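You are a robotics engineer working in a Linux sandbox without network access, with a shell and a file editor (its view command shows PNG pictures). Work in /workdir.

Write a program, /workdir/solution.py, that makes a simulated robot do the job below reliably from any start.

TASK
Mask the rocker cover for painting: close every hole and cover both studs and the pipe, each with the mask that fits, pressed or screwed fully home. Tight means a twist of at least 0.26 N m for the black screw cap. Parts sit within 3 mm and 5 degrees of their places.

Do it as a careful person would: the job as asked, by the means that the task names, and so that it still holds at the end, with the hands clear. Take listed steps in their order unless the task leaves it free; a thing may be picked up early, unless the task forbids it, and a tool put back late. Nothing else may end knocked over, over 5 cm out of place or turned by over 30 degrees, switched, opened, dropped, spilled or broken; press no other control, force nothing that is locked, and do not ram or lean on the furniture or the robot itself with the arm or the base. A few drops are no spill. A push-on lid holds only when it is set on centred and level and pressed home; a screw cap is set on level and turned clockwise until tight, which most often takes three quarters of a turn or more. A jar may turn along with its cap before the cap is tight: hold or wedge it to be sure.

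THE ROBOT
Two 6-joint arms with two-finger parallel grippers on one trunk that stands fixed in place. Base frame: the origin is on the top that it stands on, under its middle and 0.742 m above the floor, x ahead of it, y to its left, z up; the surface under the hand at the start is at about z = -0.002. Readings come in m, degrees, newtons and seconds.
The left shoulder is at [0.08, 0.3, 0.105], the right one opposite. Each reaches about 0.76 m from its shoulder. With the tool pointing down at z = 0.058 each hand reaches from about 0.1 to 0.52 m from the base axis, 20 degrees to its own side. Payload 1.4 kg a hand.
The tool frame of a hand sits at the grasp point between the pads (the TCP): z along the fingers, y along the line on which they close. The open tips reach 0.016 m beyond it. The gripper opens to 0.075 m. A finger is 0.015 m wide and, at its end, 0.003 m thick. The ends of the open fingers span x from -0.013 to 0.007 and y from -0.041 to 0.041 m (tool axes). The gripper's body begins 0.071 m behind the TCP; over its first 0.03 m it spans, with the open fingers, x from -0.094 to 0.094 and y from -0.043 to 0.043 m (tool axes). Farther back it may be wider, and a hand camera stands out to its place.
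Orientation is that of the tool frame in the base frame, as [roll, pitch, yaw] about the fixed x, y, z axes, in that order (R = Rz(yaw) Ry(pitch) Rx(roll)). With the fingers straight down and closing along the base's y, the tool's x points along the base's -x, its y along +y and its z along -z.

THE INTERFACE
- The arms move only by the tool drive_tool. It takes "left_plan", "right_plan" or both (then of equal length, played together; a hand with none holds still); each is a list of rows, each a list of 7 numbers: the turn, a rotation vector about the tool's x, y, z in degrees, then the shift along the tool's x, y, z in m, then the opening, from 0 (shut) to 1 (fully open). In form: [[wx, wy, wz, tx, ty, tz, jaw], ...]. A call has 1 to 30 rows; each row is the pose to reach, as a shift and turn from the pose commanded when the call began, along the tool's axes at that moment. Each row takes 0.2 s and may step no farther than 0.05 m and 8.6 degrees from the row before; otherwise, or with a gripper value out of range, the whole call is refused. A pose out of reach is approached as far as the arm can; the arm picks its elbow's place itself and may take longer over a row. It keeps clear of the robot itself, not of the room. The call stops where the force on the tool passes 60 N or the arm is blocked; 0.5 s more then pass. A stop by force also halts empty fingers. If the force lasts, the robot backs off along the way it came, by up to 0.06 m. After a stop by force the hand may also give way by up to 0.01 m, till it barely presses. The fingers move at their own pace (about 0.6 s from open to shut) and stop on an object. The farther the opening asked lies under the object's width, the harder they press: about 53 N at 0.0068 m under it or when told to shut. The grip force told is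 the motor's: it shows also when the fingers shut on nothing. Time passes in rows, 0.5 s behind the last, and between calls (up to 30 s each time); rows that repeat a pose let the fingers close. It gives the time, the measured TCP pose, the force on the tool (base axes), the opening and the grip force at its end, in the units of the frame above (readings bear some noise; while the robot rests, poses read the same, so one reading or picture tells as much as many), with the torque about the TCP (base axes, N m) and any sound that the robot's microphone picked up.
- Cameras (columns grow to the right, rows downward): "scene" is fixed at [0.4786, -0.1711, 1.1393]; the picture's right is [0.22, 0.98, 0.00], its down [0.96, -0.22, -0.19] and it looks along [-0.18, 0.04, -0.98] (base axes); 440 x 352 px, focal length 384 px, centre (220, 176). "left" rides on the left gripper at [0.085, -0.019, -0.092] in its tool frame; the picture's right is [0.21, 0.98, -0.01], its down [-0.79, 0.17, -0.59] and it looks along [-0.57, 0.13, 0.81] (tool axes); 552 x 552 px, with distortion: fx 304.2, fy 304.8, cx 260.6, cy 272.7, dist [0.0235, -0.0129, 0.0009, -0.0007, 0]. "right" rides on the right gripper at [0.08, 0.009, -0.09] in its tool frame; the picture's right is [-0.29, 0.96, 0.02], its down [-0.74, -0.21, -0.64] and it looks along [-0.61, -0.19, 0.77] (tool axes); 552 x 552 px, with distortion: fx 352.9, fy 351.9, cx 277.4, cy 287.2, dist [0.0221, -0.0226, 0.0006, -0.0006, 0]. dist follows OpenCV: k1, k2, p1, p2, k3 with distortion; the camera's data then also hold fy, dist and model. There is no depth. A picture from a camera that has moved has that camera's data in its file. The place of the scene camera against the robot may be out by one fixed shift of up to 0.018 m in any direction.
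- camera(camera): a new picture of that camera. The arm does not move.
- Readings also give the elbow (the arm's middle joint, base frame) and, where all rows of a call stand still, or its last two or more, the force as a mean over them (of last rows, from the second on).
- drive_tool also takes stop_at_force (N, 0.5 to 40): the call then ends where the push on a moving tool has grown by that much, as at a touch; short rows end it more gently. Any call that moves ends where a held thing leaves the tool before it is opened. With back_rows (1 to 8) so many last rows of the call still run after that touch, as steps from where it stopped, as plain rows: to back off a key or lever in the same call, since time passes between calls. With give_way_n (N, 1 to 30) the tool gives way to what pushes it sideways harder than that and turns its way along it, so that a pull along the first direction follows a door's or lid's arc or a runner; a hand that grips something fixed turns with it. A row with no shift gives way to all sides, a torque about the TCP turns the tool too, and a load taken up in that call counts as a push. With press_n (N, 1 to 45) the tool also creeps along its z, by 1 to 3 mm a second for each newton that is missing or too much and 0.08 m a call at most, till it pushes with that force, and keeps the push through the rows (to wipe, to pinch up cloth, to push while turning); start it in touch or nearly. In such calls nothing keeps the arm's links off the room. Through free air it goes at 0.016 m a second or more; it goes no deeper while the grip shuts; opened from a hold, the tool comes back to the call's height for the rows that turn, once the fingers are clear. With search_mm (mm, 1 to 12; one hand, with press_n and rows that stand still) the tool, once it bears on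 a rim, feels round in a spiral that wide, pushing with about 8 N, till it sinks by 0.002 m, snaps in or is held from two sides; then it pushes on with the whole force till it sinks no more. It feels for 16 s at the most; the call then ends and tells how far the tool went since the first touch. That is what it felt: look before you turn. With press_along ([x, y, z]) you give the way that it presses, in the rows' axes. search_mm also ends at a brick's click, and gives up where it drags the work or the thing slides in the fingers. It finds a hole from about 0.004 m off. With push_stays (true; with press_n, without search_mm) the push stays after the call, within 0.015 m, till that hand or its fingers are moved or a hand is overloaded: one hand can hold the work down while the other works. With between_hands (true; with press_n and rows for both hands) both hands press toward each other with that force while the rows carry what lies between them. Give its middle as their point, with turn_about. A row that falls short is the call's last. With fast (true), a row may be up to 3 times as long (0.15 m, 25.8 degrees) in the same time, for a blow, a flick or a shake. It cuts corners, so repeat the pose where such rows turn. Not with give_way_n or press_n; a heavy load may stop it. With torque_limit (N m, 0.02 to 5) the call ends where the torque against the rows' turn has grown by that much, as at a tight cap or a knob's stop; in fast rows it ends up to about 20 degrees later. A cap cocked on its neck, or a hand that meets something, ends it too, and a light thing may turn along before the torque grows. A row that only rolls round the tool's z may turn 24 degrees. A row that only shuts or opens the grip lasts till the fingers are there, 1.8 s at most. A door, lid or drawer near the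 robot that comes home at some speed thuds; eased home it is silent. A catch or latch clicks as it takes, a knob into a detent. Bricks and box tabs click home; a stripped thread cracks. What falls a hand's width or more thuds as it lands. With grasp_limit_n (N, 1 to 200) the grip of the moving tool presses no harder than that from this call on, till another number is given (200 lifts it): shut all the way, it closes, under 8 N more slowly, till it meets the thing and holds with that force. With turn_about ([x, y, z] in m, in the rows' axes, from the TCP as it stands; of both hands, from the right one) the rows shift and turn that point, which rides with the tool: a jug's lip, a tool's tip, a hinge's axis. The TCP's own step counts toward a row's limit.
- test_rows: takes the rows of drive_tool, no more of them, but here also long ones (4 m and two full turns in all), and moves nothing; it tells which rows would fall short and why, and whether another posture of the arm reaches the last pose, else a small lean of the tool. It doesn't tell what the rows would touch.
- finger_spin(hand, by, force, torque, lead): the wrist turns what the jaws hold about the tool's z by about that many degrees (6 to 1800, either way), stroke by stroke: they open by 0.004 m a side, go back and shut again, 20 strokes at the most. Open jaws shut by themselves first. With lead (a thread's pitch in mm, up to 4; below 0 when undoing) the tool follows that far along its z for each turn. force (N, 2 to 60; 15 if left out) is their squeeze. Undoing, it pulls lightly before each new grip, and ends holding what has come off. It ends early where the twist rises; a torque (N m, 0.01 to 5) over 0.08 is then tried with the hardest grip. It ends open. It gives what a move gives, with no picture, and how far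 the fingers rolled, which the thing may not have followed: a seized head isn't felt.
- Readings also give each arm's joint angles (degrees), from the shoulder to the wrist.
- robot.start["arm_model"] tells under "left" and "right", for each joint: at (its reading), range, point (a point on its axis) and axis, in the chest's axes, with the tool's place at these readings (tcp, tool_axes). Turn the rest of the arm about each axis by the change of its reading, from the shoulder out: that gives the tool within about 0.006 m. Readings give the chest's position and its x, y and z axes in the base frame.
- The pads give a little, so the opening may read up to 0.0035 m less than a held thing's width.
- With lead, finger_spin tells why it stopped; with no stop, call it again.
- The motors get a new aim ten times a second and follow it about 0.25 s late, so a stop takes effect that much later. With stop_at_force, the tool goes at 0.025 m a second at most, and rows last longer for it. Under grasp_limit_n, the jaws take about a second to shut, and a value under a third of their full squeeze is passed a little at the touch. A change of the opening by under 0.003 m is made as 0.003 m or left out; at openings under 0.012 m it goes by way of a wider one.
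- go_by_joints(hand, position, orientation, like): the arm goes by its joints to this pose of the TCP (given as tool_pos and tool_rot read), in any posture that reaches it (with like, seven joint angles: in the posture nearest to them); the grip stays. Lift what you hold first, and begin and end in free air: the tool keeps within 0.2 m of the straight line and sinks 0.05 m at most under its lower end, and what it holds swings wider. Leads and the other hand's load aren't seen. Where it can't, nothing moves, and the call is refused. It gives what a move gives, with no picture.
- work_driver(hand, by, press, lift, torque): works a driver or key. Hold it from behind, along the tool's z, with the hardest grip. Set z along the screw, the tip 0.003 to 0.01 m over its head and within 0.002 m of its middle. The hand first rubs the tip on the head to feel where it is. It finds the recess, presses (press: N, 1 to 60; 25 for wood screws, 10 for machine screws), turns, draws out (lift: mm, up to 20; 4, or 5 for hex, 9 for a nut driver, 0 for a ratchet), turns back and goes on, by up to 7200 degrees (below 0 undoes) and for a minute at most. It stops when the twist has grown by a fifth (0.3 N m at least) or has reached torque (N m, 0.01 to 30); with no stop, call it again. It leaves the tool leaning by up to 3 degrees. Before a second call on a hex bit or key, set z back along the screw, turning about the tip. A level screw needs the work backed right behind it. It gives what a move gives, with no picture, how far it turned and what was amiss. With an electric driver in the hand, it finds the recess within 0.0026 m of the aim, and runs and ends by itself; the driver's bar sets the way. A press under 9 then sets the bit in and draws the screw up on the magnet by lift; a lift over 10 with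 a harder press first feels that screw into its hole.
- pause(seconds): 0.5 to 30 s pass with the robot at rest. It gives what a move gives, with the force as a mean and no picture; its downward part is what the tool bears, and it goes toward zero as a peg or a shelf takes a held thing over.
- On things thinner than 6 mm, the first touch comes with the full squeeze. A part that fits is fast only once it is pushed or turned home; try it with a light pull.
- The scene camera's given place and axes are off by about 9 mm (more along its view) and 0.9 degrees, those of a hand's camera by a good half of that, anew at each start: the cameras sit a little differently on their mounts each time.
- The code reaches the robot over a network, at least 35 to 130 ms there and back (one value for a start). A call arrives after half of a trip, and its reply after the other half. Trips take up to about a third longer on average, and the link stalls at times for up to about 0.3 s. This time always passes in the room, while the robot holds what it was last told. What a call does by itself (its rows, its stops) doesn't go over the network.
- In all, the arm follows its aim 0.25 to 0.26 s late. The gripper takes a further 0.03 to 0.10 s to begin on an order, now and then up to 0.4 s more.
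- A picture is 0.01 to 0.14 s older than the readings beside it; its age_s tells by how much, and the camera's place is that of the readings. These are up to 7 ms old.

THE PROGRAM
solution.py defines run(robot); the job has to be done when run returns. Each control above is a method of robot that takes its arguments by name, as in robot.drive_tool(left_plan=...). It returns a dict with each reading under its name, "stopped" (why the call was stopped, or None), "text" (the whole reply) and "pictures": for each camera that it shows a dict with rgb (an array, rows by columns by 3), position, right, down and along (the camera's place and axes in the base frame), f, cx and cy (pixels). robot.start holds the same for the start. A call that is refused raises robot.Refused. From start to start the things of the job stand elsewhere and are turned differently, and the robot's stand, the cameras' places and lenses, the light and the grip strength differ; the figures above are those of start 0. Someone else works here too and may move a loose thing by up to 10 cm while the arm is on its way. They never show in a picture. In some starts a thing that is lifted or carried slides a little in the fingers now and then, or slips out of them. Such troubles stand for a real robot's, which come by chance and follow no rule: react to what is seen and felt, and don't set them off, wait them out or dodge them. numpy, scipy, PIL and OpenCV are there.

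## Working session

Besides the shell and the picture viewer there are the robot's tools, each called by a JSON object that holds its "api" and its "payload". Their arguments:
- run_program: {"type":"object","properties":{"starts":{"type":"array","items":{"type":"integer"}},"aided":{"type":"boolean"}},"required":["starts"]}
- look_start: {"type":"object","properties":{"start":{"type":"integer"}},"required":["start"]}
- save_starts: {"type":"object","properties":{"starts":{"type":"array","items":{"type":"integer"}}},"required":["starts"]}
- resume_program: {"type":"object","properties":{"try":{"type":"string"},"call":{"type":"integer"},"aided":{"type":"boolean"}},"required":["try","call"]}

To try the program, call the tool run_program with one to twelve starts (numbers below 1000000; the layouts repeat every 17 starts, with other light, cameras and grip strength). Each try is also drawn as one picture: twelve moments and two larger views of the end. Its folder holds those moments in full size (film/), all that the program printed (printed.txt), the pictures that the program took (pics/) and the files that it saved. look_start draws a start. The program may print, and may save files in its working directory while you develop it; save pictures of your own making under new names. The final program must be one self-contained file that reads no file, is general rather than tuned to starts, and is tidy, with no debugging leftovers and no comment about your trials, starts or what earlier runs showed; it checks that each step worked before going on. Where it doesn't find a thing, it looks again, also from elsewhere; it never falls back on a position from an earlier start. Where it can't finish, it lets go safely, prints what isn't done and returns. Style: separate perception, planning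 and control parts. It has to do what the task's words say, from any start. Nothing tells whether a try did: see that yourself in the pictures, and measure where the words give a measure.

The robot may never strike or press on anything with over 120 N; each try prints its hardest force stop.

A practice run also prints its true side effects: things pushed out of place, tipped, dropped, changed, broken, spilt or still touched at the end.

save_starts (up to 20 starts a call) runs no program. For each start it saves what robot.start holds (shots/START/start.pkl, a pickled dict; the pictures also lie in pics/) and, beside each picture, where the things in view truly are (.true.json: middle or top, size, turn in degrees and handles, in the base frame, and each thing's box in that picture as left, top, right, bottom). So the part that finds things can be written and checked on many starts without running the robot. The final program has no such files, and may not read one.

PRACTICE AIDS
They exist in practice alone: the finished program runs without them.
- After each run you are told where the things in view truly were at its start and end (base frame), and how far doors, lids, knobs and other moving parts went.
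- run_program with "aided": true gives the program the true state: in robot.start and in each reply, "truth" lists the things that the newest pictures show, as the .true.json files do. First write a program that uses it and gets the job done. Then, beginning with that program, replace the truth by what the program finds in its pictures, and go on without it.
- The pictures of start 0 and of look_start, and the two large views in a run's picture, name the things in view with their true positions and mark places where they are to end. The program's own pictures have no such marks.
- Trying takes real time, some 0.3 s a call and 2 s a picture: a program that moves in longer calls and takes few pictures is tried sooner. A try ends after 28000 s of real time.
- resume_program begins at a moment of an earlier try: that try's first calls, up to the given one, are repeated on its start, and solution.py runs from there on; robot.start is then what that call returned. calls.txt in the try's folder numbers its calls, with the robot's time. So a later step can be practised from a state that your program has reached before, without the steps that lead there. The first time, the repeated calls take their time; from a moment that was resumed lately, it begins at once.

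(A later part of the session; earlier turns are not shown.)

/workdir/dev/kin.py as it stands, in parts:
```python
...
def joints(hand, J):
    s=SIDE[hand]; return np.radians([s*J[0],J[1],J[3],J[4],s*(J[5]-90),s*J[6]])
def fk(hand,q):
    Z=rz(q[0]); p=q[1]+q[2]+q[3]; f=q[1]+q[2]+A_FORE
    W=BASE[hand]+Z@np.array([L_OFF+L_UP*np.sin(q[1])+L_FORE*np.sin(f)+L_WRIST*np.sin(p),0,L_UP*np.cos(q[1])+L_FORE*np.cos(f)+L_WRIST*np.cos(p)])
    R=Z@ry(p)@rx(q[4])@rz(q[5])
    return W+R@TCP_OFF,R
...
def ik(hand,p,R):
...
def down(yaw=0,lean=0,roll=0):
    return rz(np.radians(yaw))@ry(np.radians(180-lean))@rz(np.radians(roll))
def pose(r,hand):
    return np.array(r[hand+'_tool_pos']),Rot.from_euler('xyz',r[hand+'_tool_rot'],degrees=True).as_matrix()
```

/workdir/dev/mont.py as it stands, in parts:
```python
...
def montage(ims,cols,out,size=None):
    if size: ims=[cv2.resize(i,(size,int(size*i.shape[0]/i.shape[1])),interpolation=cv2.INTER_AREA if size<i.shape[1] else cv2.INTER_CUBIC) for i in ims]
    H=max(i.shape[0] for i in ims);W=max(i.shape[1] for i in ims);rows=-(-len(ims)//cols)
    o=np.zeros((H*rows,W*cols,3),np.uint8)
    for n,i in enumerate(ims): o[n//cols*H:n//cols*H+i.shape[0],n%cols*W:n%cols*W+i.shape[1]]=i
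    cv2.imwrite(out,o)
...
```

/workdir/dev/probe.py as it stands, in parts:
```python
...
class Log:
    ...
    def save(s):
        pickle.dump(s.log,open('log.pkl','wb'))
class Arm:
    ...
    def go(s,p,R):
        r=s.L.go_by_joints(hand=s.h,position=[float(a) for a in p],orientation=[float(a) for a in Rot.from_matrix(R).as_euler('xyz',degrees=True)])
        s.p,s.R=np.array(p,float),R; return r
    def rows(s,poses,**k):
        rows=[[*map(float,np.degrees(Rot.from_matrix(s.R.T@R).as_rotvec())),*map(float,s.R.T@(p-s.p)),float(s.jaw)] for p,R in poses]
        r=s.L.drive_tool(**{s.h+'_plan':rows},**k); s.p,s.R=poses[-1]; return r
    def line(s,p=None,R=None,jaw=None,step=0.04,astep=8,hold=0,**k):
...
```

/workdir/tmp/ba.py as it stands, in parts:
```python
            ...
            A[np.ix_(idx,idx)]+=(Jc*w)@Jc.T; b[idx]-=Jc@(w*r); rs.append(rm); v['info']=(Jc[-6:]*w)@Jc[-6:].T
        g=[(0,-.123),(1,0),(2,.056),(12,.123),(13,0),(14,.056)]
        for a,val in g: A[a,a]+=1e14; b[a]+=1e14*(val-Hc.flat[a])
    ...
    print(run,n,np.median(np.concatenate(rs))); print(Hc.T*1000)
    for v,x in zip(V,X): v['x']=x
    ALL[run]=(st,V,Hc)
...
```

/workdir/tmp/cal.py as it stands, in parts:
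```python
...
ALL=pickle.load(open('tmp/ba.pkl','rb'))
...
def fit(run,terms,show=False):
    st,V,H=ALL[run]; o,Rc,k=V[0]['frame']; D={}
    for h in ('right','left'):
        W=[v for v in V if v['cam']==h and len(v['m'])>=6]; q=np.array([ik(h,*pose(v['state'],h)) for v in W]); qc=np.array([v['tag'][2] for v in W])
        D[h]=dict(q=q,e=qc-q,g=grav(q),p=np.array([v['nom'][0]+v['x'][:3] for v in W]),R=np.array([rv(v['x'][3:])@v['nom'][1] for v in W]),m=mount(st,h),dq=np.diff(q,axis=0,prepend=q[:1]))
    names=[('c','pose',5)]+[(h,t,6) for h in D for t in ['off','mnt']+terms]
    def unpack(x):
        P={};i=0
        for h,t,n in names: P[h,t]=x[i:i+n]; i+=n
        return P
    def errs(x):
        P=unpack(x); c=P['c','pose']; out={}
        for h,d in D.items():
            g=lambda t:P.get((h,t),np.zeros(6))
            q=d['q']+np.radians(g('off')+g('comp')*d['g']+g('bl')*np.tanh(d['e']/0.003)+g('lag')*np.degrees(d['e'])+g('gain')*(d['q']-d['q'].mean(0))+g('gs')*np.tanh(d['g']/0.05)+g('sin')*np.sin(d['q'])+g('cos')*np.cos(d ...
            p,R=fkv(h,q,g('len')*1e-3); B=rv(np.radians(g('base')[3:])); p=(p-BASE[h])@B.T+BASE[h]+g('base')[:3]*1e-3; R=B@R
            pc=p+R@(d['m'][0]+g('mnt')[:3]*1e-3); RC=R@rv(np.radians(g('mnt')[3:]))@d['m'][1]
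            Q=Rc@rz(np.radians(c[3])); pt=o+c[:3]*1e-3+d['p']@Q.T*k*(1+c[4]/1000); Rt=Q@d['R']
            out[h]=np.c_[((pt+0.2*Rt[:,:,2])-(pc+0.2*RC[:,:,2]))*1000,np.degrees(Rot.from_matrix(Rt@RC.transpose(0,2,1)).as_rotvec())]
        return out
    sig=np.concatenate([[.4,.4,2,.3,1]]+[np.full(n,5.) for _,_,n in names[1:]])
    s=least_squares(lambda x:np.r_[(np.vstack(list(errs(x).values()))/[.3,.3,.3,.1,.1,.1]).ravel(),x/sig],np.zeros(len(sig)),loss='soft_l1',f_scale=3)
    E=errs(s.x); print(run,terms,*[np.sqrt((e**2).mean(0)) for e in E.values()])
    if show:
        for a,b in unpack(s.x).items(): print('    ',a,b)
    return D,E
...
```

```bash
cd /workdir; python3 - <<'E'
import numpy as np
H=np.load('tmp/H.npy'); H[:,2]-=0.056; H*=120/123; H[:,2]+=0.056; np.save('tmp/H.npy',H)
E
sed -i 's/(0,-.123)/(0,-.12)/; s/(12,.123)/(12,.12)/' tmp/ba.py
sed -i "s/    for v,x in zip(V,X): v\['x'\]=x/    for v,x in zip(V,X): v['x']=x; v['good']=(np.sqrt((res(x,Hc,v).reshape(-1,32)**2).mean(1))<0.4).sum()/" tmp/ba.py
python3 tmp/ba.py | head -5; sed -i "s/len(v\['m'\])>=6/v['good']>=6/" tmp/cal.py; python3 tmp/cal.py
```

```text
005_start0 99 0.11515823065911962
[[-120.    -40.     40.    120.    -80.     70.02   93.99  149.97 -139.98  139.99 -140.05  139.98]
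 [   0.      0.01   -0.01    0.     38.98   40.01   39.98   39.96   80.95   80.98  -81.01  -81.01]
 [  56.     56.     55.99   56.     64.94   53.37   53.31   76.91   52.98   53.07   53.03   53.02]
 [  11.69   11.73   11.76   11.76   13.72    8.78    2.76    4.8     3.88    4.01    3.78    3.91]]
005_start0 [] [0.73 0.77 0.87 0.43 0.28 0.28] [1.29 1.06 1.66 0.23 0.27 0.29]
005_start0 ['comp'] [0.67 0.8  0.85 0.32 0.18 0.29] [1.29 1.01 1.58 0.24 0.24 0.29]
     ('c', 'pose') [ 4.14 -1.66  0.87 -0.56  1.32]
     ('right', 'off') [-0.44  0.13 -0.41 -0.32 -0.24 -3.24]
     ('right', 'mnt') [ 0.09 -2.18  4.89 -0.46 -0.8   1.52]
     ('right', 'comp') [ 0.    0.03  0.01  0.44 -1.54  0.  ]
     ('left', 'off') [ 0.38 -0.05 -1.24 -0.29  0.92  1.09]
     ('left', 'mnt') [-0.7   1.2  10.17  0.17  0.14 -1.36]
     ('left', 'comp') [ 0.    0.06  0.22  0.07 -0.44  0.  ]
005_start0 ['comp', 'bl'] [0.64 0.75 0.84 0.31 0.18 0.28] [0.72 0.75 1.51 0.21 0.26 0.23]
005_start0 ['comp', 'lag'] [0.63 0.73 0.85 0.3  0.17 0.27] [0.64 0.71 1.41 0.19 0.27 0.21]
005_start0 ['comp', 'gain'] [0.48 0.78 0.9  0.3  0.18 0.28] [1.25 1.03 1.56 0.2  0.22 0.26]
005_start0 ['comp', 'gs'] [0.59 0.8  0.87 0.31 0.17 0.28] [1.27 1.02 1.58 0.24 0.23 0.29]
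005_start0 ['comp', 'len'] [0.55 0.79 0.85 0.31 0.18 0.29] [1.33 0.95 1.62 0.23 0.24 0.29]
005_start0 ['comp', 'base'] [0.44 0.71 0.49 0.17 0.13 0.22] [1.16 0.83 0.64 0.18 0.13 0.23]
005_start0 ['comp', 'sin', 'cos'] [0.45 0.75 0.87 0.27 0.17 0.26] [1.29 1.02 1.21 0.22 0.31 0.25]
006_start2 [] [1.44 0.79 1.32 0.28 0.3  0.38] [1.59 1.02 1.59 0.3  0.33 0.34]
006_start2 ['comp'] [1.31 0.72 1.24 0.28 0.25 0.38] [1.48 0.91 1.51 0.28 0.3  0.33]
     ('c', 'pose') [-11.51  -0.91   5.84   0.67   0.14]
     ('right', 'off') [-0.69  0.37 -2.89  4.28 -1.12 -0.69]
     ('right', 'mnt') [ 0.81 -0.01 -2.51  0.13 -0.49 -0.45]
     ('right', 'comp') [-0.    0.04  0.39  0.46  0.34 -0.  ]
     ('left', 'off') [ 0.84 -0.28 -2.87  4.55  0.98 -2.38]
     ('left', 'mnt') [-7.22 -0.93  7.92  0.13 -0.15  1.31]
     ('left', 'comp') [-0.    0.06  0.58 -0.02  0.11  0.  ]
006_start2 ['comp', 'bl'] [1.04 0.62 1.12 0.27 0.19 0.26] [1.22 0.79 1.58 0.23 0.21 0.2 ]
006_start2 ['comp', 'lag'] [0.97 0.61 1.09 0.27 0.19 0.23] [1.17 0.69 1.61 0.21 0.17 0.21]
006_start2 ['comp', 'gain'] [1.04 0.66 1.28 0.24 0.22 0.35] [1.08 0.84 1.44 0.26 0.25 0.32]
006_start2 ['comp', 'gs'] [1.05 0.65 1.29 0.25 0.23 0.37] [1.46 0.92 1.5  0.28 0.29 0.33]
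006_start2 ['comp', 'len'] [1.18 0.72 1.15 0.26 0.24 0.37] [1.04 0.81 1.41 0.28 0.27 0.32]
006_start2 ['comp', 'base'] [0.95 0.76 0.52 0.18 0.2  0.35] [1.04 0.86 0.73 0.26 0.23 0.33]
006_start2 ['comp', 'sin', 'cos'] [0.94 0.65 1.26 0.22 0.23 0.32] [1.01 0.85 1.31 0.24 0.29 0.31]
006_start3 [] [1.15 0.99 1.21 0.21 0.24 0.37] [0.84 0.92 1.01 0.35 0.34 0.25]
006_start3 ['comp'] [0.99 0.98 1.03 0.21 0.23 0.37] [0.84 0.87 1.04 0.32 0.24 0.26]
     ('c', 'pose') [ 5.11  3.82  2.97 -0.03  1.33]
     ('right', 'off') [ 0.07 -0.63  0.29 -0.61 -0.59  2.75]
     ('right', 'mnt') [-10.79   0.59   1.92   0.64  -0.05  -0.4 ]
     ('right', 'comp') [-0.    0.09 -0.07  0.13 -0.24 -0.  ]
     ('left', 'off') [ 0.58 -0.2  -0.43 -0.15  0.33  2.54]
     ('left', 'mnt') [ 0.9   1.22  1.77 -0.25  0.1  -0.27]
     ('left', 'comp') [-0.    0.05 -0.01  0.06 -1.05  0.  ]
006_start3 ['comp', 'bl'] [0.64 0.69 1.07 0.18 0.22 0.27] [0.73 0.6  1.07 0.29 0.22 0.21]
006_start3 ['comp', 'lag'] [0.68 0.71 1.08 0.16 0.19 0.23] [0.74 0.64 1.02 0.27 0.2  0.17]
006_start3 ['comp', 'gain'] [0.91 0.94 1.02 0.21 0.24 0.32] [0.77 0.84 1.16 0.28 0.22 0.25]
006_start3 ['comp', 'gs'] [0.98 0.98 1.02 0.21 0.23 0.36] [0.79 0.85 0.98 0.32 0.24 0.25]
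006_start3 ['comp', 'len'] [0.94 0.96 1.   0.2  0.23 0.37] [0.78 0.89 1.02 0.31 0.24 0.26]
006_start3 ['comp', 'base'] [0.96 0.82 0.55 0.18 0.17 0.32] [0.68 0.85 0.4  0.16 0.19 0.23]
006_start3 ['comp', 'sin', 'cos'] [0.9  0.94 0.95 0.2  0.26 0.33] [0.78 0.87 0.83 0.26 0.29 0.23]
```

```bash
cd /workdir; cat > tmp/cal2.py <<'E'
import sys; sys.path.insert(0,'tmp')
from cal import *
for run in ALL:
    b=['comp','base','lag']
    for t in (b,b+['bl'],b+['gain'],b+['gs'],b+['len'],b+['sin','cos'],b+['len','gain','gs','bl']): fit(run,t,len(t)==7)
E
time python3 tmp/cal2.py
```

```text
005_start0 ['comp', 'base', 'lag'] [0.42 0.63 0.45 0.14 0.11 0.2 ] [0.32 0.42 0.47 0.15 0.11 0.12]
005_start0 ['comp', 'base', 'lag', 'bl'] [0.41 0.62 0.45 0.14 0.1  0.18] [0.31 0.37 0.38 0.13 0.1  0.11]
005_start0 ['comp', 'base', 'lag', 'gain'] [0.41 0.62 0.45 0.14 0.12 0.2 ] [0.31 0.41 0.41 0.14 0.11 0.12]
005_start0 ['comp', 'base', 'lag', 'gs'] [0.36 0.64 0.45 0.14 0.1  0.2 ] [0.3  0.41 0.47 0.15 0.1  0.12]
005_start0 ['comp', 'base', 'lag', 'len'] [0.42 0.63 0.44 0.14 0.11 0.2 ] [0.32 0.41 0.46 0.16 0.11 0.12]
005_start0 ['comp', 'base', 'lag', 'sin', 'cos'] [0.38 0.61 0.43 0.13 0.11 0.19] [0.31 0.41 0.39 0.15 0.11 0.12]
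005_start0 ['comp', 'base', 'lag', 'len', 'gain', 'gs', 'bl'] [0.33 0.63 0.42 0.14 0.1  0.16] [0.28 0.35 0.37 0.12 0.08 0.11]
     ('c', 'pose') [ 0.03 -0.01  0.21 -0.11 -0.38]
     ('right', 'off') [ 0.04  0.35 -0.02 -0.23 -0.53 -2.94]
     ('right', 'mnt') [-1.18 -2.11  4.98 -0.45 -0.47  1.46]
     ('right', 'comp') [-0.   -0.02  0.02  0.17  0.74  0.  ]
     ('right', 'base') [-0.84 -0.46 -2.59 -0.03 -1.1   0.04]
     ('right', 'lag') [ 0.25 -0.01  0.03  0.08  0.09  0.17]
     ('right', 'len') [-1.55  2.33  1.8   1.   -0.    0.  ]
     ('right', 'gain') [ 0.05  0.19 -0.22 -0.18  0.1  -0.09]
     ('right', 'gs') [ 0.    0.35 -0.02  0.13  0.1   0.  ]
     ('right', 'bl') [-0.16  0.   -0.03 -0.03 -0.09 -0.16]
     ('left', 'off') [ 0.3   0.58 -0.48 -0.89  1.52  0.63]
     ('left', 'mnt') [-1.79  1.26 10.07  0.25  0.37 -1.58]
     ('left', 'comp') [ 0.   -0.    0.21  0.42  1.49  0.  ]
     ('left', 'base') [-4.15  1.27  1.25  0.02 -1.24  0.3 ]
     ('left', 'lag') [-0.22  0.02  0.04  0.08  0.15  0.09]
     ('left', 'len') [-0.31 -0.21 -0.37  0.54 -0.    0.  ]
     ('left', 'gain') [ 0.    0.5   0.26  0.44  0.32 -0.01]
     ('left', 'gs') [ 0.    0.58 -0.48  0.1   0.08 -0.  ]
     ('left', 'bl') [-0.07 -0.08 -0.04 -0.05 -0.18 -0.08]
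006_start2 ['comp', 'base', 'lag'] [0.55 0.47 0.25 0.15 0.14 0.19] [0.85 0.61 0.49 0.15 0.14 0.13]
006_start2 ['comp', 'base', 'lag', 'bl'] [0.53 0.48 0.24 0.15 0.14 0.19] [0.83 0.58 0.48 0.15 0.15 0.13]
006_start2 ['comp', 'base', 'lag', 'gain'] [0.51 0.4  0.23 0.14 0.12 0.17] [0.73 0.57 0.46 0.12 0.14 0.13]
006_start2 ['comp', 'base', 'lag', 'gs'] [0.38 0.37 0.25 0.12 0.13 0.19] [0.86 0.62 0.48 0.14 0.13 0.13]
006_start2 ['comp', 'base', 'lag', 'len'] [0.55 0.46 0.23 0.15 0.13 0.18] [0.75 0.55 0.43 0.13 0.14 0.12]
006_start2 ['comp', 'base', 'lag', 'sin', 'cos'] [0.5  0.38 0.24 0.12 0.12 0.16] [0.71 0.54 0.46 0.13 0.14 0.14]
006_start2 ['comp', 'base', 'lag', 'len', 'gain', 'gs', 'bl'] [0.35 0.33 0.23 0.12 0.11 0.16] [0.66 0.57 0.34 0.1  0.12 0.13]
     ('c', 'pose') [-0.14 -0.04  0.28  0.22  0.01]
     ('right', 'off') [-0.3   0.31 -0.4   3.69 -1.82  0.11]
     ('right', 'mnt') [-0.42  0.25 -4.12 -0.07 -0.24 -0.56]
     ('right', 'comp') [-0.   -0.01  0.19  0.01  1.99 -0.  ]
     ('right', 'base') [13.08  0.66 -3.61 -0.24 -0.97 -0.3 ]
     ('right', 'lag') [-0.57 -0.14 -0.07 -0.08 -0.08 -0.19]
     ('right', 'len') [ 1.23  0.1  -0.77  1.34  0.    0.  ]
     ('right', 'gain') [ 0.24  0.38 -0.25 -0.26  0.87  0.03]
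     ('right', 'gs') [ 0.    0.31 -0.4   0.18  0.19  0.  ]
     ('right', 'bl') [ 0.02  0.04  0.   -0.01 -0.03  0.09]
     ('left', 'off') [-0.09  0.93 -0.46  3.04  1.89 -2.85]
     ('left', 'mnt') [-6.88 -1.04  7.81  0.2   0.07  1.05]
     ('left', 'comp') [ 0.   -0.1   0.46  0.72  3.6   0.  ]
     ('left', 'base') [18.91  6.26  1.78 -0.37 -1.47 -0.09]
     ('left', 'lag') [-0.17 -0.09 -0.11 -0.05 -0.1  -0.23]
     ('left', 'len') [ 2.49 -4.65 -1.08 -0.01 -0.    0.  ]
     ('left', 'gain') [-0.01  1.51 -0.12  0.12  1.01  0.02]
     ('left', 'gs') [-0.    0.93 -0.46  0.09  0.19  0.  ]
     ('left', 'bl') [-0.12 -0.01  0.06 -0.06 -0.02  0.05]
006_start3 ['comp', 'base', 'lag'] [0.64 0.55 0.48 0.12 0.11 0.15] [0.58 0.64 0.3  0.12 0.12 0.15]
006_start3 ['comp', 'base', 'lag', 'bl'] [0.66 0.52 0.46 0.12 0.09 0.13] [0.57 0.6  0.27 0.11 0.1  0.14]
006_start3 ['comp', 'base', 'lag', 'gain'] [0.62 0.54 0.48 0.11 0.09 0.15] [0.56 0.63 0.3  0.12 0.12 0.14]
006_start3 ['comp', 'base', 'lag', 'gs'] [0.63 0.55 0.48 0.11 0.1  0.15] [0.52 0.65 0.3  0.11 0.11 0.15]
006_start3 ['comp', 'base', 'lag', 'len'] [0.64 0.53 0.48 0.12 0.09 0.15] [0.57 0.63 0.3  0.12 0.13 0.15]
006_start3 ['comp', 'base', 'lag', 'sin', 'cos'] [0.62 0.53 0.46 0.11 0.09 0.15] [0.55 0.61 0.31 0.11 0.12 0.14]
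006_start3 ['comp', 'base', 'lag', 'len', 'gain', 'gs', 'bl'] [0.61 0.5  0.45 0.1  0.07 0.13] [0.5  0.58 0.26 0.1  0.09 0.13]
     ('c', 'pose') [ 0.05  0.06  0.33 -0.1  -0.51]
     ('right', 'off') [ 0.08  0.91 -0.46 -1.08 -1.12  2.85]
     ('right', 'mnt') [-11.21   0.5    3.05   0.52   0.09  -0.16]
     ('right', 'comp') [ 0.   -0.06  0.1   0.09  0.45  0.  ]
     ('right', 'base') [-4.59 -7.41 -0.37 -0.06 -0.99  0.08]
     ('right', 'lag') [0.13 0.05 0.04 0.11 0.09 0.2 ]
     ('right', 'len') [-0.75 -0.07  0.62 -1.16  0.    0.  ]
     ('right', 'gain') [-0.09  0.82  0.24  0.21  0.08 -0.04]
     ('right', 'gs') [-0.    0.91 -0.46  0.09  0.11  0.  ]
     ('right', 'bl') [-0.17 -0.06 -0.05 -0.11 -0.05 -0.16]
     ('left', 'off') [ 0.21  0.51 -0.13 -0.14  0.73  2.43]
     ('left', 'mnt') [-0.07  1.34  2.88 -0.28  0.32 -0.33]
     ('left', 'comp') [-0.    0.04 -0.04  0.24  0.76 -0.  ]
     ('left', 'base') [-3.8  -2.64 -1.72  0.02 -1.02  0.21]
     ('left', 'lag') [ 0.04  0.07 -0.01  0.14  0.14  0.2 ]
     ('left', 'len') [ 0.21 -0.16 -0.25  0.63  0.    0.  ]
     ('left', 'gain') [ 0.15  0.35  0.34  0.15  0.28 -0.06]
     ('left', 'gs') [-0.    0.03 -0.13  0.1   0.11 -0.  ]
     ('left', 'bl') [-0.13 -0.1   0.03 -0.12 -0.14 -0.11]
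real	0m20.358s
user	0m38.535s
sys	0m0.111s
```

```bash
cd /workdir; cat >> dev/kin.py <<'E'
def jac(hand,q):
    p,R=fk(hand,q); J=np.zeros((6,6))
    for i in range(6):
        a,B=fk(hand,q+np.eye(6)[i]*1e-6); J[:3,i]=(a-p)/1e-6; J[3:,i]=Rot.from_matrix(B@R.T).as_rotvec()/1e-6
    return J
E
cat > dev/plot.py <<'E'
import cv2,numpy as np
COL=[(200,0,0),(0,0,220),(0,150,0),(0,140,220),(160,0,160),(140,140,0),(0,0,0)]
def plot(series,title='',w=400,h=300,line=False):
    im=np.full((h,w,3),255,np.uint8); X=np.concatenate([s[0] for s in series]);Y=np.concatenate([s[1] for s in series])
    x0,x1,y0,y1=X.min(),X.max()+1e-9,Y.min(),Y.max()+1e-9
    f=lambda x,y:(int(10+(x-x0)/(x1-x0)*(w-20)),int(h-10-(y-y0)/(y1-y0)*(h-35)))
    if y0<0<y1: cv2.line(im,f(x0,0),f(x1,0),(200,200,200))
    if x0<0<x1: cv2.line(im,f(0,y0),f(0,y1),(200,200,200))
    for s,c in zip(series,COL*3):
        P=[f(x,y) for x,y in zip(*s)]
        for p in P: cv2.circle(im,p,2,c,-1)
        if line: cv2.polylines(im,[np.array(P)],False,c)
    cv2.putText(im,f'{title} x[{x0:.2f},{x1:.2f}] y[{y0:.2f},{y1:.2f}]',(3,14),0,0.42,(0,0,0)); cv2.rectangle(im,(0,0),(w-1,h-1),(0,0,0)); return im
E
cat > tmp/a.py <<'E'
import sys; sys.path.insert(0,'dev')
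from vis import *; from plot import *; from mont import montage
np.set_printoptions(precision=2,suppress=True,linewidth=200)
S=[]
for run in ('005_start0','006_start2','006_start3'):
    st,V=pickle.load(open(f'tmp/{run}.pkl','rb'))
    for h in ('right','left'):
        E=[];T=[]
        for v in V:
            if v['cam']!=h: continue
            s=v['state']; q=ik(h,*pose(s,h)); E.append(v['tag'][2]-q); T.append(jac(h,q).T@np.r_[s[h+'_contact_force'],s[h+'_wrist_torque']])
        E=np.array(E);T=np.array(T); S.append((E,T)); print(run,h,np.array([np.polyfit(E[:,i],T[:,i],1)[0] for i in range(6)]),np.degrees(E.mean(0)),np.degrees(E.std(0)))
montage([plot([(np.degrees(E[:,i]),T[:,i]) for E,T in S],f'J{i+1}') for i in range(6)],3,'tmp/a.png')
E
python3 tmp/a.py
```

```text
005_start0 right [  6.62   7.96 -33.46  11.93  -0.05  -0.68] [ 0.06  0.19 -0.3   0.05 -0.09  0.2 ] [0.48 0.81 1.05 1.21 1.93 1.74]
005_start0 left [-21.65   5.99 -25.44   8.32   0.75  -0.84] [ 0.07  0.21 -0.46  0.05  0.18  0.03] [0.42 1.32 1.41 1.64 1.63 2.02]
006_start2 right [  0.38   9.92 -39.07  14.16  -0.03  -0.76] [-0.   -0.04 -0.17 -0.09  0.02  0.22] [0.42 1.11 1.03 1.26 1.84 1.67]
006_start2 left [  3.48   8.21 -29.73  10.65  -0.25  -2.56] [-0.02 -0.04 -0.1  -0.06  0.1   0.07] [0.42 1.3  1.31 1.79 1.93 1.65]
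006_start3 right [ 18.14   8.06 -27.98   4.28  -0.59  -1.12] [-0.   -0.2   0.15 -0.22 -0.14  0.33] [0.37 1.14 1.22 1.7  1.91 2.26]
006_start3 left [ 13.31  10.12 -31.9    8.84  -1.74  -1.43] [-0.01  0.12 -0.3   0.09  0.36 -0.19] [0.39 1.01 1.17 1.56 1.86 1.88]
```

View /workdir/tmp/a.png

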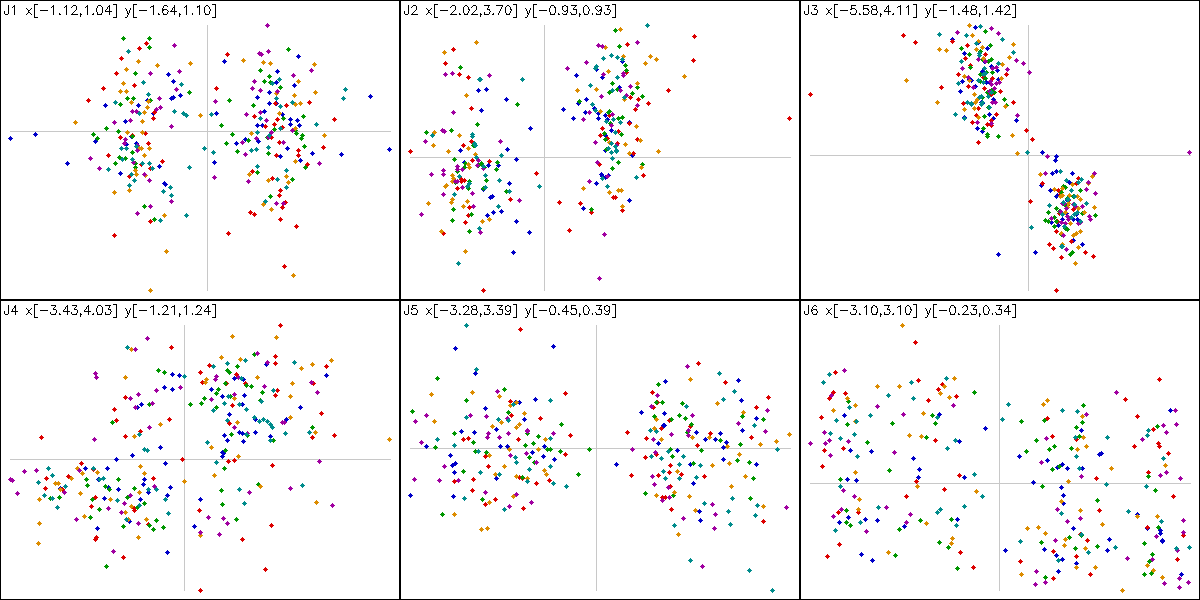

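```bash
cd /workdir; cat > solution.py <<'E'
import sys,os,time
sys.path.insert(0,'/workdir/dev')
from probe import *
def run(robot):
    L=Log(robot); arms={h:Arm(L,h) for h in ('right','left')}; h='right'; A=arms[h]
    def rec(tag):
        r=L.last; out.append((tag,ik(h,A.p,A.R),ik(h,*pose(r,h)),joints(h,r[h+'_joint angles']),np.r_[r[h+'_contact_force'],r[h+'_wrist_torque']],r['t'],r['stopped']))
    out=[]
    try:
        q0=ik(h,np.array([0.3,-0.58,0.07]),down(-50,5)); A.go(*fk(h,q0)); rec('settle')
        for i in range(4): L.pause(seconds=0.5); rec('settle')
        for a in list(np.arange(0,4,0.4))+list(np.arange(4,-2,-0.4))+list(np.arange(-2,0.01,0.4)):
            A.rows([fk(h,q0+np.radians(a)*np.array([.4,-.8,.8,-1,1,1]))]); rec('step')
        rng=np.random.default_rng(0)
        for mode in ('plain','dither1','dither2','dither3'):
            for i in range(6):
                d=np.radians(rng.choice([-1,1],6)*[2,2,2,4,4,4]); A.rows([fk(h,q0+d/2),fk(h,q0+d)])
                amp=np.radians([.6,1.4,1.3,1.8,1.8,1.8])*np.sign(d)
                seq={'plain':[.5,0,0,0],'dither1':[.5,-1,.85,-.7,.6,-.5,0],'dither2':[0,-1,-1,.85,.85,-.7,-.7,.6,.6,0],'dither3':[0]+[(-1)**i*(1.1-i*.05) for i in range(14)]+[0]}[mode]
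                A.rows([fk(h,q0+amp*s) for s in seq],fast=True); rec(mode)
        A.line([0.3,-0.58,0.04],down(-50,0),jaw=0,hold=3); rec('press')
        for z in list(np.arange(0.036,-0.04,-0.004))+list(np.arange(-0.04,0.04,0.008)):
            r=A.line([0.3,-0.58,z],hold=2); rec('press')
        r=A.line([0.3,-0.58,-0.02],stop_at_force=6); rec('stop'); print(r['text'])
        r=A.line(hold=5); rec('stop')
        r=A.line(hold=10,press_n=20); rec('stop'); print(r['text'])
        r=A.line(hold=5); rec('stop')
    finally: pickle.dump(out,open('out.pkl','wb'))
E
```

```text
(no output)
```

{"api": "run_program", "payload": {"starts": [3], "aided": true}}

```text
start 3: the program ran to its end; ended at 156 s after 118 calls; force stops 0; side effects: none; picture: runs/007_start3/film.png
truly, at the start (base frame, m): blue bung middle [0.191, -0.038, 0.01], turned -10.0 degrees; blue bung middle [0.34, -0.379, 0.01], turned 156.0 degrees; blue bung middle [0.219, 0.218, 0.01], turned 6.0 degrees; blue bung middle [0.209, 0.438, 0.01], turned 142.0 degrees; yellow bung middle [0.477, -0.14, 0.001], turned 23.0 degrees; yellow bung middle [0.481, 0.564, 0.001], turned 137.0 degrees; yellow bung middle [0.465, -0.362, 0.001], turned -132.0 degrees; yellow bung middle [0.483, 0.51, 0.001], turned 151.0 degrees; green stud cap middle [0.415, -0.204, 0.025], turned -166.0 degrees; green stud cap middle [0.432, 0.47, 0.025], turned -148.0 degrees; red pipe cap middle [0.482, 0.434, 0.028], turned -99.0 degrees; black screw cap middle [0.485, -0.083, 0.008], turned 158.0 degrees; orange sensor mask middle [0.597, 0.203, 0.007], turned 81.0 degrees; mask board middle [0.428, -0.263, 0.004], turned 86.0 degrees; mask board middle [0.419, 0.412, 0.004], turned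 78.0 degrees; rocker cover middle [0.37, 0.108, 0.034], turned 82.0 degrees
truly, at the end (base frame, m): blue bung middle [0.191, -0.038, 0.01], turned -10.0 degrees; blue bung middle [0.34, -0.379, 0.01], turned 156.0 degrees; blue bung middle [0.219, 0.218, 0.01], turned 6.0 degrees; blue bung middle [0.209, 0.438, 0.01], turned 142.0 degrees; yellow bung middle [0.477, -0.14, 0.001], turned 23.0 degrees; yellow bung middle [0.481, 0.564, 0.001], turned 137.0 degrees; yellow bung middle [0.465, -0.362, 0.001], turned -132.0 degrees; yellow bung middle [0.483, 0.51, 0.001], turned 151.0 degrees; green stud cap middle [0.432, 0.47, 0.025], turned -148.0 degrees; red pipe cap middle [0.482, 0.434, 0.028], turned -99.0 degrees; black screw cap middle [0.485, -0.083, 0.008], turned 158.0 degrees; orange sensor mask middle [0.597, 0.203, 0.007], turned 81.0 degrees; mask board middle [0.419, 0.412, 0.004], turned 78.0 degrees; mask board middle [0.428, -0.263, 0.004], turned 86.0 degrees
STOPPED stopped in row 2 (right hand): the force on the tool changed by as much as was asked; the commanded pose now lies on the row's line, as far along as the tool got
t: 149.6
left_tool_pos: [0.1933, 0.5236, 0.1155]
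left_tool_rot: [-179.7, -1.0, -179.5]
left_contact_force: [0.2, 0.1, -0.1]
left_wrist_torque: [-0.02, -0.03, 0.04]
left_opening: 0.0751
left_gripper_force: 0.2
left_joint angles: [-51.3, 3.8, 0.0, 103.0, 74.1, 90.6, -50.7]
left_elbow: [0.0839, 0.3289, 0.3679]
right_tool_pos: [0.3002, -0.5807, 0.0107]
right_tool_rot: [-179.8, 0.9, 129.9]
right_contact_force: [0.6, -0.2, 2.4]
right_wrist_torque: [0.01, -0.01, 0.02]
right_opening: 0.0
right_gripper_force: 38.2
right_joint angles: [-49.4, 34.1, 0.0, 86.3, 58.7, 90.2, 0.7]
right_elbow: [0.1688, -0.4278, 0.3239]
right joints allow a turn about the tool's z of: [120.0, -120.0]
chest position: [-0.0001, 0.0002, 0.1049]
chest axes: [[1.0, 0.0, 0.0], [0.0, 1.0, -0.0001], [0.0, 0.0001, 1.0]]
stopped in row 2 (right hand): the force on the tool changed by as much as was asked; the commanded pose now lies on the row's line, as far along as the tool got
t: 154.1
left_tool_pos: [0.1934, 0.5236, 0.1155]
left_tool_rot: [-179.7, -1.0, -179.5]
left_contact_force: [-0.3, 0.1, 0.4]
left_mean force: [0.0, 0.05, -0.09]
left_wrist_torque: [0.02, 0.05, -0.04]
left_opening: 0.0751
left_gripper_force: 0.0
left_joint angles: [-51.3, 3.8, 0.0, 103.0, 74.1, 90.6, -50.7]
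left_elbow: [0.0839, 0.3289, 0.3679]
right_tool_pos: [0.3, -0.5815, 0.0086]
right_tool_rot: [-179.8, 1.3, 129.9]
right_contact_force: [0.8, -1.3, 18.7]
right_mean force: [0.5, -0.55, 12.03]
right_wrist_torque: [0.1, 0.08, -0.01]
right_opening: 0.0
right_gripper_force: 38.7
right_joint angles: [-49.5, 33.9, 0.0, 87.0, 57.8, 90.2, 0.6]
right_elbow: [0.169, -0.4271, 0.3241]
right joints allow a turn about the tool's z of: [120.0, -120.0]
chest position: [-0.0001, 0.0002, 0.1049]
chest axes: [[1.0, 0.0, 0.0002], [0.0, 1.0, -0.0004], [-0.0002, 0.0004, 1.0]]
```

```bash
cd /workdir; cat > tmp/a.py <<'E'
import sys; sys.path.insert(0,'dev')
from vis import *; from plot import *; from mont import montage
np.set_printoptions(precision=2,suppress=True,linewidth=200)
O=pickle.load(open('runs/007_start3/out.pkl','rb'))
for tag,qc,q,qj,F,t,st in O:
    if tag!='step': print(tag,t,np.degrees(qc-q),((fk('right',q)[0]-fk('right',qc)[0])*1000).round(1),round(fk('right',q)[0][2]*1000,1),F,st or '')
S=[o for o in O if o[0]=='step']; QC=np.degrees([o[1] for o in S]);Q=np.degrees([o[2] for o in S]);QJ=np.degrees([o[3] for o in S])
print((Q-QJ).std(0))
montage([plot([(QC[:,i]-QC[0,i],Q[:,i]-QC[0,i]),(QC[:,i]-QC[0,i],QJ[:,i]-QC[0,i])],f'J{i+1}',line=True) for i in range(6)],3,'tmp/a.png')
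E
python3 tmp/a.py
```

```text
settle 1.3 [ 0.34  0.84  0.69 -1.13 -0.06 -0.56] [-2.2 -0.4  8.3] 78.3 [-0.1  -0.7   1.5   0.09  0.02 -0.01] 
settle 2.4 [ 0.29  0.89  0.5  -0.4  -0.17 -0.61] [-0.7 -2.1  7.6] 77.6 [ 0.   -0.8   0.4   0.02  0.04  0.  ] 
settle 3.5 [ 0.29  0.89  0.5  -0.4  -0.17 -0.61] [-0.7 -2.1  7.6] 77.6 [-0.3  -0.9   1.6   0.04  0.04 -0.04] 
settle 4.5 [ 0.29  0.89  0.5  -0.4  -0.17 -0.61] [-0.7 -2.1  7.6] 77.6 [ 0.3  -0.7   1.    0.03  0.01 -0.01] 
settle 5.6 [ 0.29  0.89  0.5  -0.4  -0.17 -0.61] [-0.7 -2.1  7.6] 77.6 [ 0.   -0.4   1.1   0.02  0.02 -0.05] 
plain 32.5 [-0.31 -0.58 -1.18  0.56  0.65  0.59] [ 0.2  5.  -8.4] 61.6 [-0.6   0.7  -1.4  -0.01  0.    0.06] 
plain 34.9 [ 0.37  0.39  0.69 -0.6  -0.57 -0.63] [-2.1 -3.   5.4] 75.4 [ 0.4  -1.1   2.3   0.02  0.03 -0.05] 
plain 37.4 [-0.4  -0.18 -1.3  -0.54 -0.82 -0.8 ] [-5.   7.  -5.9] 64.1 [ 0.3   1.1  -1.2   0.01  0.05 -0.02] 
plain 39.7 [-0.42 -0.84  0.82 -0.78 -0.86  0.48] [-0.1 -0.1 -1.5] 68.5 [ 0.6  -1.1  -0.1   0.01  0.04  0.02] 
plain 42.0 [ 0.27 -0.95 -1.07  0.8  -0.74 -0.83] [ -4.   -0.3 -10.3] 59.7 [-0.6   0.   -0.4  -0.02  0.01 -0.04] 
plain 44.4 [-0.49  1.07  0.25 -0.61  0.6  -0.89] [3.7 4.3 7.8] 77.8 [ 0.    0.6   1.4   0.09  0.   -0.03] 
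dither1 47.3 [-0.17  0.47  0.03 -0.    0.31  0.13] [1.7 0.9 3. ] 73.0 [-0.6   0.   -0.7  -0.01  0.    0.01] 
dither1 50.2 [ 0.02  0.56  0.11 -0.58 -0.43 -0.28] [-1.9  0.5  4.1] 74.1 [-0.1   0.    0.9   0.02  0.05 -0.04] 
dither1 53.1 [ 0.08 -0.63 -0.57  0.1   0.29 -0.32] [-1.3  2.4 -6.1] 63.9 [-0.4  -0.3   0.4   0.02  0.01 -0.01] 
dither1 56.1 [-0.08 -0.72  0.48 -0.37 -0.42 -0.28] [-0.2 -0.5 -2.3] 67.7 [ 0.9  -1.1   0.4   0.02  0.01  0.  ] 
dither1 59.1 [ 0.03 -0.69 -0.3  -0.11 -0.37  0.33] [-2.7  0.8 -5.3] 64.7 [ 0.4  -0.9  -0.7   0.04  0.03  0.01] 
dither1 62.0 [-0.11 -0.72 -0.15 -0.53  0.34  0.39] [-1.2  3.5 -4.7] 65.3 [-0.8   1.1  -0.8   0.03 -0.02  0.03] 
dither2 65.5 [-0.07 -0.31 -0.26 -0.32 -0.   -0.17] [-1.4  2.5 -2.8] 67.2 [-1.1   1.1  -0.6  -0.04  0.03  0.01] 
dither2 69.1 [-0.    0.12 -0.36 -0.05  0.11  0.09] [-1.   1.6 -0.7] 69.3 [ 0.5  -0.1  -0.6   0.02 -0.03 -0.01] 
dither2 72.6 [-0.23 -0.04 -0.87  0.71 -0.21 -0.13] [ 0.   1.5 -4. ] 66.0 [ 0.5   0.   -0.4  -0.01  0.02  0.01] 
dither2 76.1 [-0.28 -0.19 -0.04  0.02 -0.11 -0.18] [ 1.1  1.2 -1.3] 68.7 [ 0.1  -1.2   0.1  -0.01  0.   -0.01] 
dither2 79.7 [ 0.17  0.13 -0.44 -0.09  0.2  -0.03] [-1.9  1.5 -0.9] 69.1 [-0.8   0.8  -0.7   0.    0.   -0.02] 
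dither2 83.2 [ 0.1  -0.01  0.01 -0.3   0.14  0.39] [-1.2  0.6  0.1] 70.1 [ 0.8  -0.3   0.4   0.    0.05  0.01] 
dither3 87.9 [-0.21  0.59 -0.47 -0.02 -0.28  0.19] [-1.   1.7  1.7] 71.7 [-2.3   1.8  -0.8  -0.03  0.    0.01] 
dither3 92.7 [-0.32 -0.73 -0.43 -0.24 -0.27  0.18] [-1.5  3.4 -6. ] 64.0 [ 0.2   0.8  -1.8  -0.01 -0.01  0.  ] 
dither3 97.4 [-0.25  0.4  -0.74  0.03 -0.29  0.15] [-1.5  2.8 -0.5] 69.5 [-1.6   2.2  -0.8  -0.03  0.    0.01] 
dither3 102.2 [-0.15 -0.6  -0.87  0.16 -0.3  -0.25] [-2.3  3.1 -7.1] 62.9 [ 0.4   0.2  -0.6   0.    0.02  0.02] 
dither3 107.0 [-0.1   0.77 -0.44 -0.23  0.32  0.2 ] [-0.6  2.9  3. ] 73.0 [-1.3   2.1   0.3   0.03 -0.02 -0.02] 
dither3 111.8 [-0.25  0.76 -0.67 -0.1  -0.32 -0.24] [-1.4  2.9  2. ] 72.0 [-1.5   1.7   0.6  -0.02  0.03 -0.01] 
press 113.2 [-0.23  0.9  -1.19  0.39 -0.3  -0.23] [-1.6  3.   0.9] 40.9 [-1.6   1.6   0.7  -0.03  0.    0.02] 
press 114.3 [-0.22  1.08 -0.59 -0.3  -0.3  -0.22] [-1.4  2.7  4.7] 40.7 [-1.9   1.1   0.6  -0.02  0.03  0.  ] 
press 115.5 [-0.14  1.26  0.07 -0.64 -0.31 -0.24] [-0.4  0.7  8.4] 40.4 [ 0.    0.9   1.    0.01  0.02 -0.02] 
press 116.7 [-0.12  1.16  0.64 -0.5  -0.32 -0.22] [ 1.7 -2.   9.7] 37.7 [-0.4   0.5   1.7   0.01  0.04 -0.04] 
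press 117.9 [-0.12  1.33  0.61 -0.54 -0.32 -0.22] [ 1.7 -2.  10.7] 34.7 [-0.3   0.2   1.9  -0.02  0.05 -0.03] 
press 119.0 [-0.15  1.19  0.71 -0.51 -0.32 -0.25] [ 2.3 -2.3 10.2] 30.2 [ 0.6   0.7   0.6   0.04  0.01 -0.01] 
press 120.2 [-0.14  1.34  0.44 -0.49 -0.32 -0.24] [ 1.6 -1.6 10.1] 26.1 [ 0.3  -0.1   1.   -0.01  0.05 -0.02] 
press 121.4 [-0.14  1.28  0.56 -0.44 -0.32 -0.14] [ 2.1 -2.3 10.1] 22.1 [1.   0.1  1.4  0.01 0.03 0.01] 
press 122.5 [-0.15  1.23  0.65 -0.58 -0.32 -0.15] [ 2.1 -2.2 10.2] 18.2 [-0.8  -0.3   0.8   0.    0.02 -0.02] 
press 123.7 [-0.09  1.49  0.37 -0.46 -0.32 -0.19] [ 1.5 -2.1 10.7] 14.7 [ 0.4  -0.1   1.2  -0.03  0.03 -0.02] 
press 124.8 [-0.1   1.47  0.28 -0.35 -0.32 -0.2 ] [ 1.6 -2.1 10.2] 10.2 [0.6  0.4  1.6  0.03 0.05 0.01] 
press 126.0 [-0.1   1.71  0.77 -1.08 -0.32 -0.2 ] [ 1.7 -2.2 13.9] 9.9 [ 0.6   0.2   3.1   0.    0.07 -0.07] 
press 127.2 [-0.06  2.02  1.17 -1.8  -0.32 -0.16] [ 1.4 -2.3 17.7] 9.7 [ 1.3  -0.9   7.5   0.04  0.05 -0.02] 
press 128.3 [-0.05  2.31  1.62 -2.53 -0.32 -0.15] [ 1.4 -2.4 21.5] 9.5 [ 1.6  -1.5  10.    0.04  0.07  0.02] 
press 129.5 [-0.05  2.62  2.02 -3.25 -0.32 -0.15] [ 1.4 -2.4 25.3] 9.3 [ 1.4  -1.7  12.7   0.07  0.06 -0.01] 
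press 130.7 [-0.05  3.09  2.16 -3.65 -0.32 -0.15] [ 1.5 -2.5 28.9] 8.9 [ 1.   -2.   15.1   0.08  0.07 -0.01] 
press 131.8 [-0.06  3.42  2.53 -4.35 -0.22 -0.06] [ 1.7 -2.3 32.7] 8.7 [ 0.7  -1.8  15.9   0.08  0.07  0.  ] 
press 133.0 [-0.08  3.96  2.61 -4.77 -0.22 -0.08] [ 1.8 -2.2 36.5] 8.5 [-0.2  -0.7  17.    0.08  0.05  0.  ] 
press 134.2 [-0.01  4.47  2.76 -5.33 -0.22 -0.11] [ 1.3 -2.3 40.5] 8.5 [ 0.5  -0.7  19.4   0.06  0.13 -0.04] 
press 135.3 [ 0.01  4.92  2.94 -5.87 -0.22 -0.09] [ 1.2 -2.4 44.2] 8.2 [-0.2  -1.5  20.6   0.13  0.07  0.  ] 
press 136.5 [-0.02  5.28  3.28 -6.56 -0.22 -0.12] [ 1.4 -2.3 48. ] 8.0 [-1.1   0.8  23.    0.07  0.06  0.03] 
press 137.7 [-0.06  4.66  2.46 -5.02 -0.22 -0.06] [ 1.5 -2.1 40.4] 8.4 [-0.4  -1.5  20.5   0.09  0.08  0.  ] 
press 138.8 [-0.1   3.97  1.74 -3.62 -0.22 -0.1 ] [ 1.7 -1.9 32.8] 8.8 [ 0.2  -0.8  16.7   0.06  0.04  0.01] 
press 140.0 [-0.05  3.31  0.97 -2.18 -0.23 -0.15] [ 1.5 -2.1 25.1] 9.1 [-0.8   1.2  13.3   0.03  0.07 -0.01] 
press 141.2 [-0.11  2.72  0.1  -0.73 -0.22 -0.11] [ 1.7 -1.8 17.5] 9.5 [-1.9   0.9   7.9   0.03  0.    0.01] 
press 142.3 [-0.1   2.11 -0.71  0.6  -0.23 -0.2 ] [ 1.6 -1.6 10. ] 10.0 [-1.8   1.3   3.4  -0.03 -0.01 -0.01] 
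press 143.5 [-0.05  1.56 -1.57  0.7  -0.21 -0.15] [-2.1  2.2  3.5] 11.5 [-2.    1.9   0.5  -0.02  0.01  0.02] 
press 144.7 [-0.14  1.1  -1.7   0.8  -0.2  -0.24] [-2.3  3.4  0.1] 16.1 [-1.1   0.7  -0.3   0.01  0.02 -0.01] 
press 145.8 [-0.09  0.68 -1.55  0.77 -0.2  -0.19] [-2.5  3.1 -1.9] 22.1 [-1.3   2.1  -0.1   0.   -0.03  0.01] 
press 147.0 [-0.12  0.24 -1.53  0.78 -0.19 -0.22] [-2.5  3.5 -4.5] 27.5 [ 0.    1.1  -0.3  -0.03 -0.03 -0.02] 
stop 149.6 [-0.03  3.02  2.59 -4.71 -0.21 -0.13] [ 0.2 -0.7 30.7] 10.7 [ 0.6  -0.2   2.4   0.01 -0.01  0.02] stopped in row 2 (right hand): the force on the tool changed by as much as was asked; the commanded pose now lies on the row's line, as far along as the tool got
stop 151.3 [-0.03  3.05  2.54 -4.8  -0.21 -0.13] [-0.2 -0.3 30.8] 10.8 [-1.6   2.    0.7   0.   -0.02 -0.02] 
stop 154.1 [ 0.06  3.16  1.93 -3.79 -0.21 -0.04] [ 0.  -1.5 28.6] 8.6 [ 0.8  -1.3  18.7   0.1   0.08 -0.01] 
stop 155.9 [ 0.06  3.15  1.92 -3.77 -0.21 -0.04] [ 0.  -1.5 28.5] 8.5 [ 0.6  -1.1  20.3   0.1   0.08  0.  ] 
[0.03 0.06 0.07 0.06 0.04 0.04]
```

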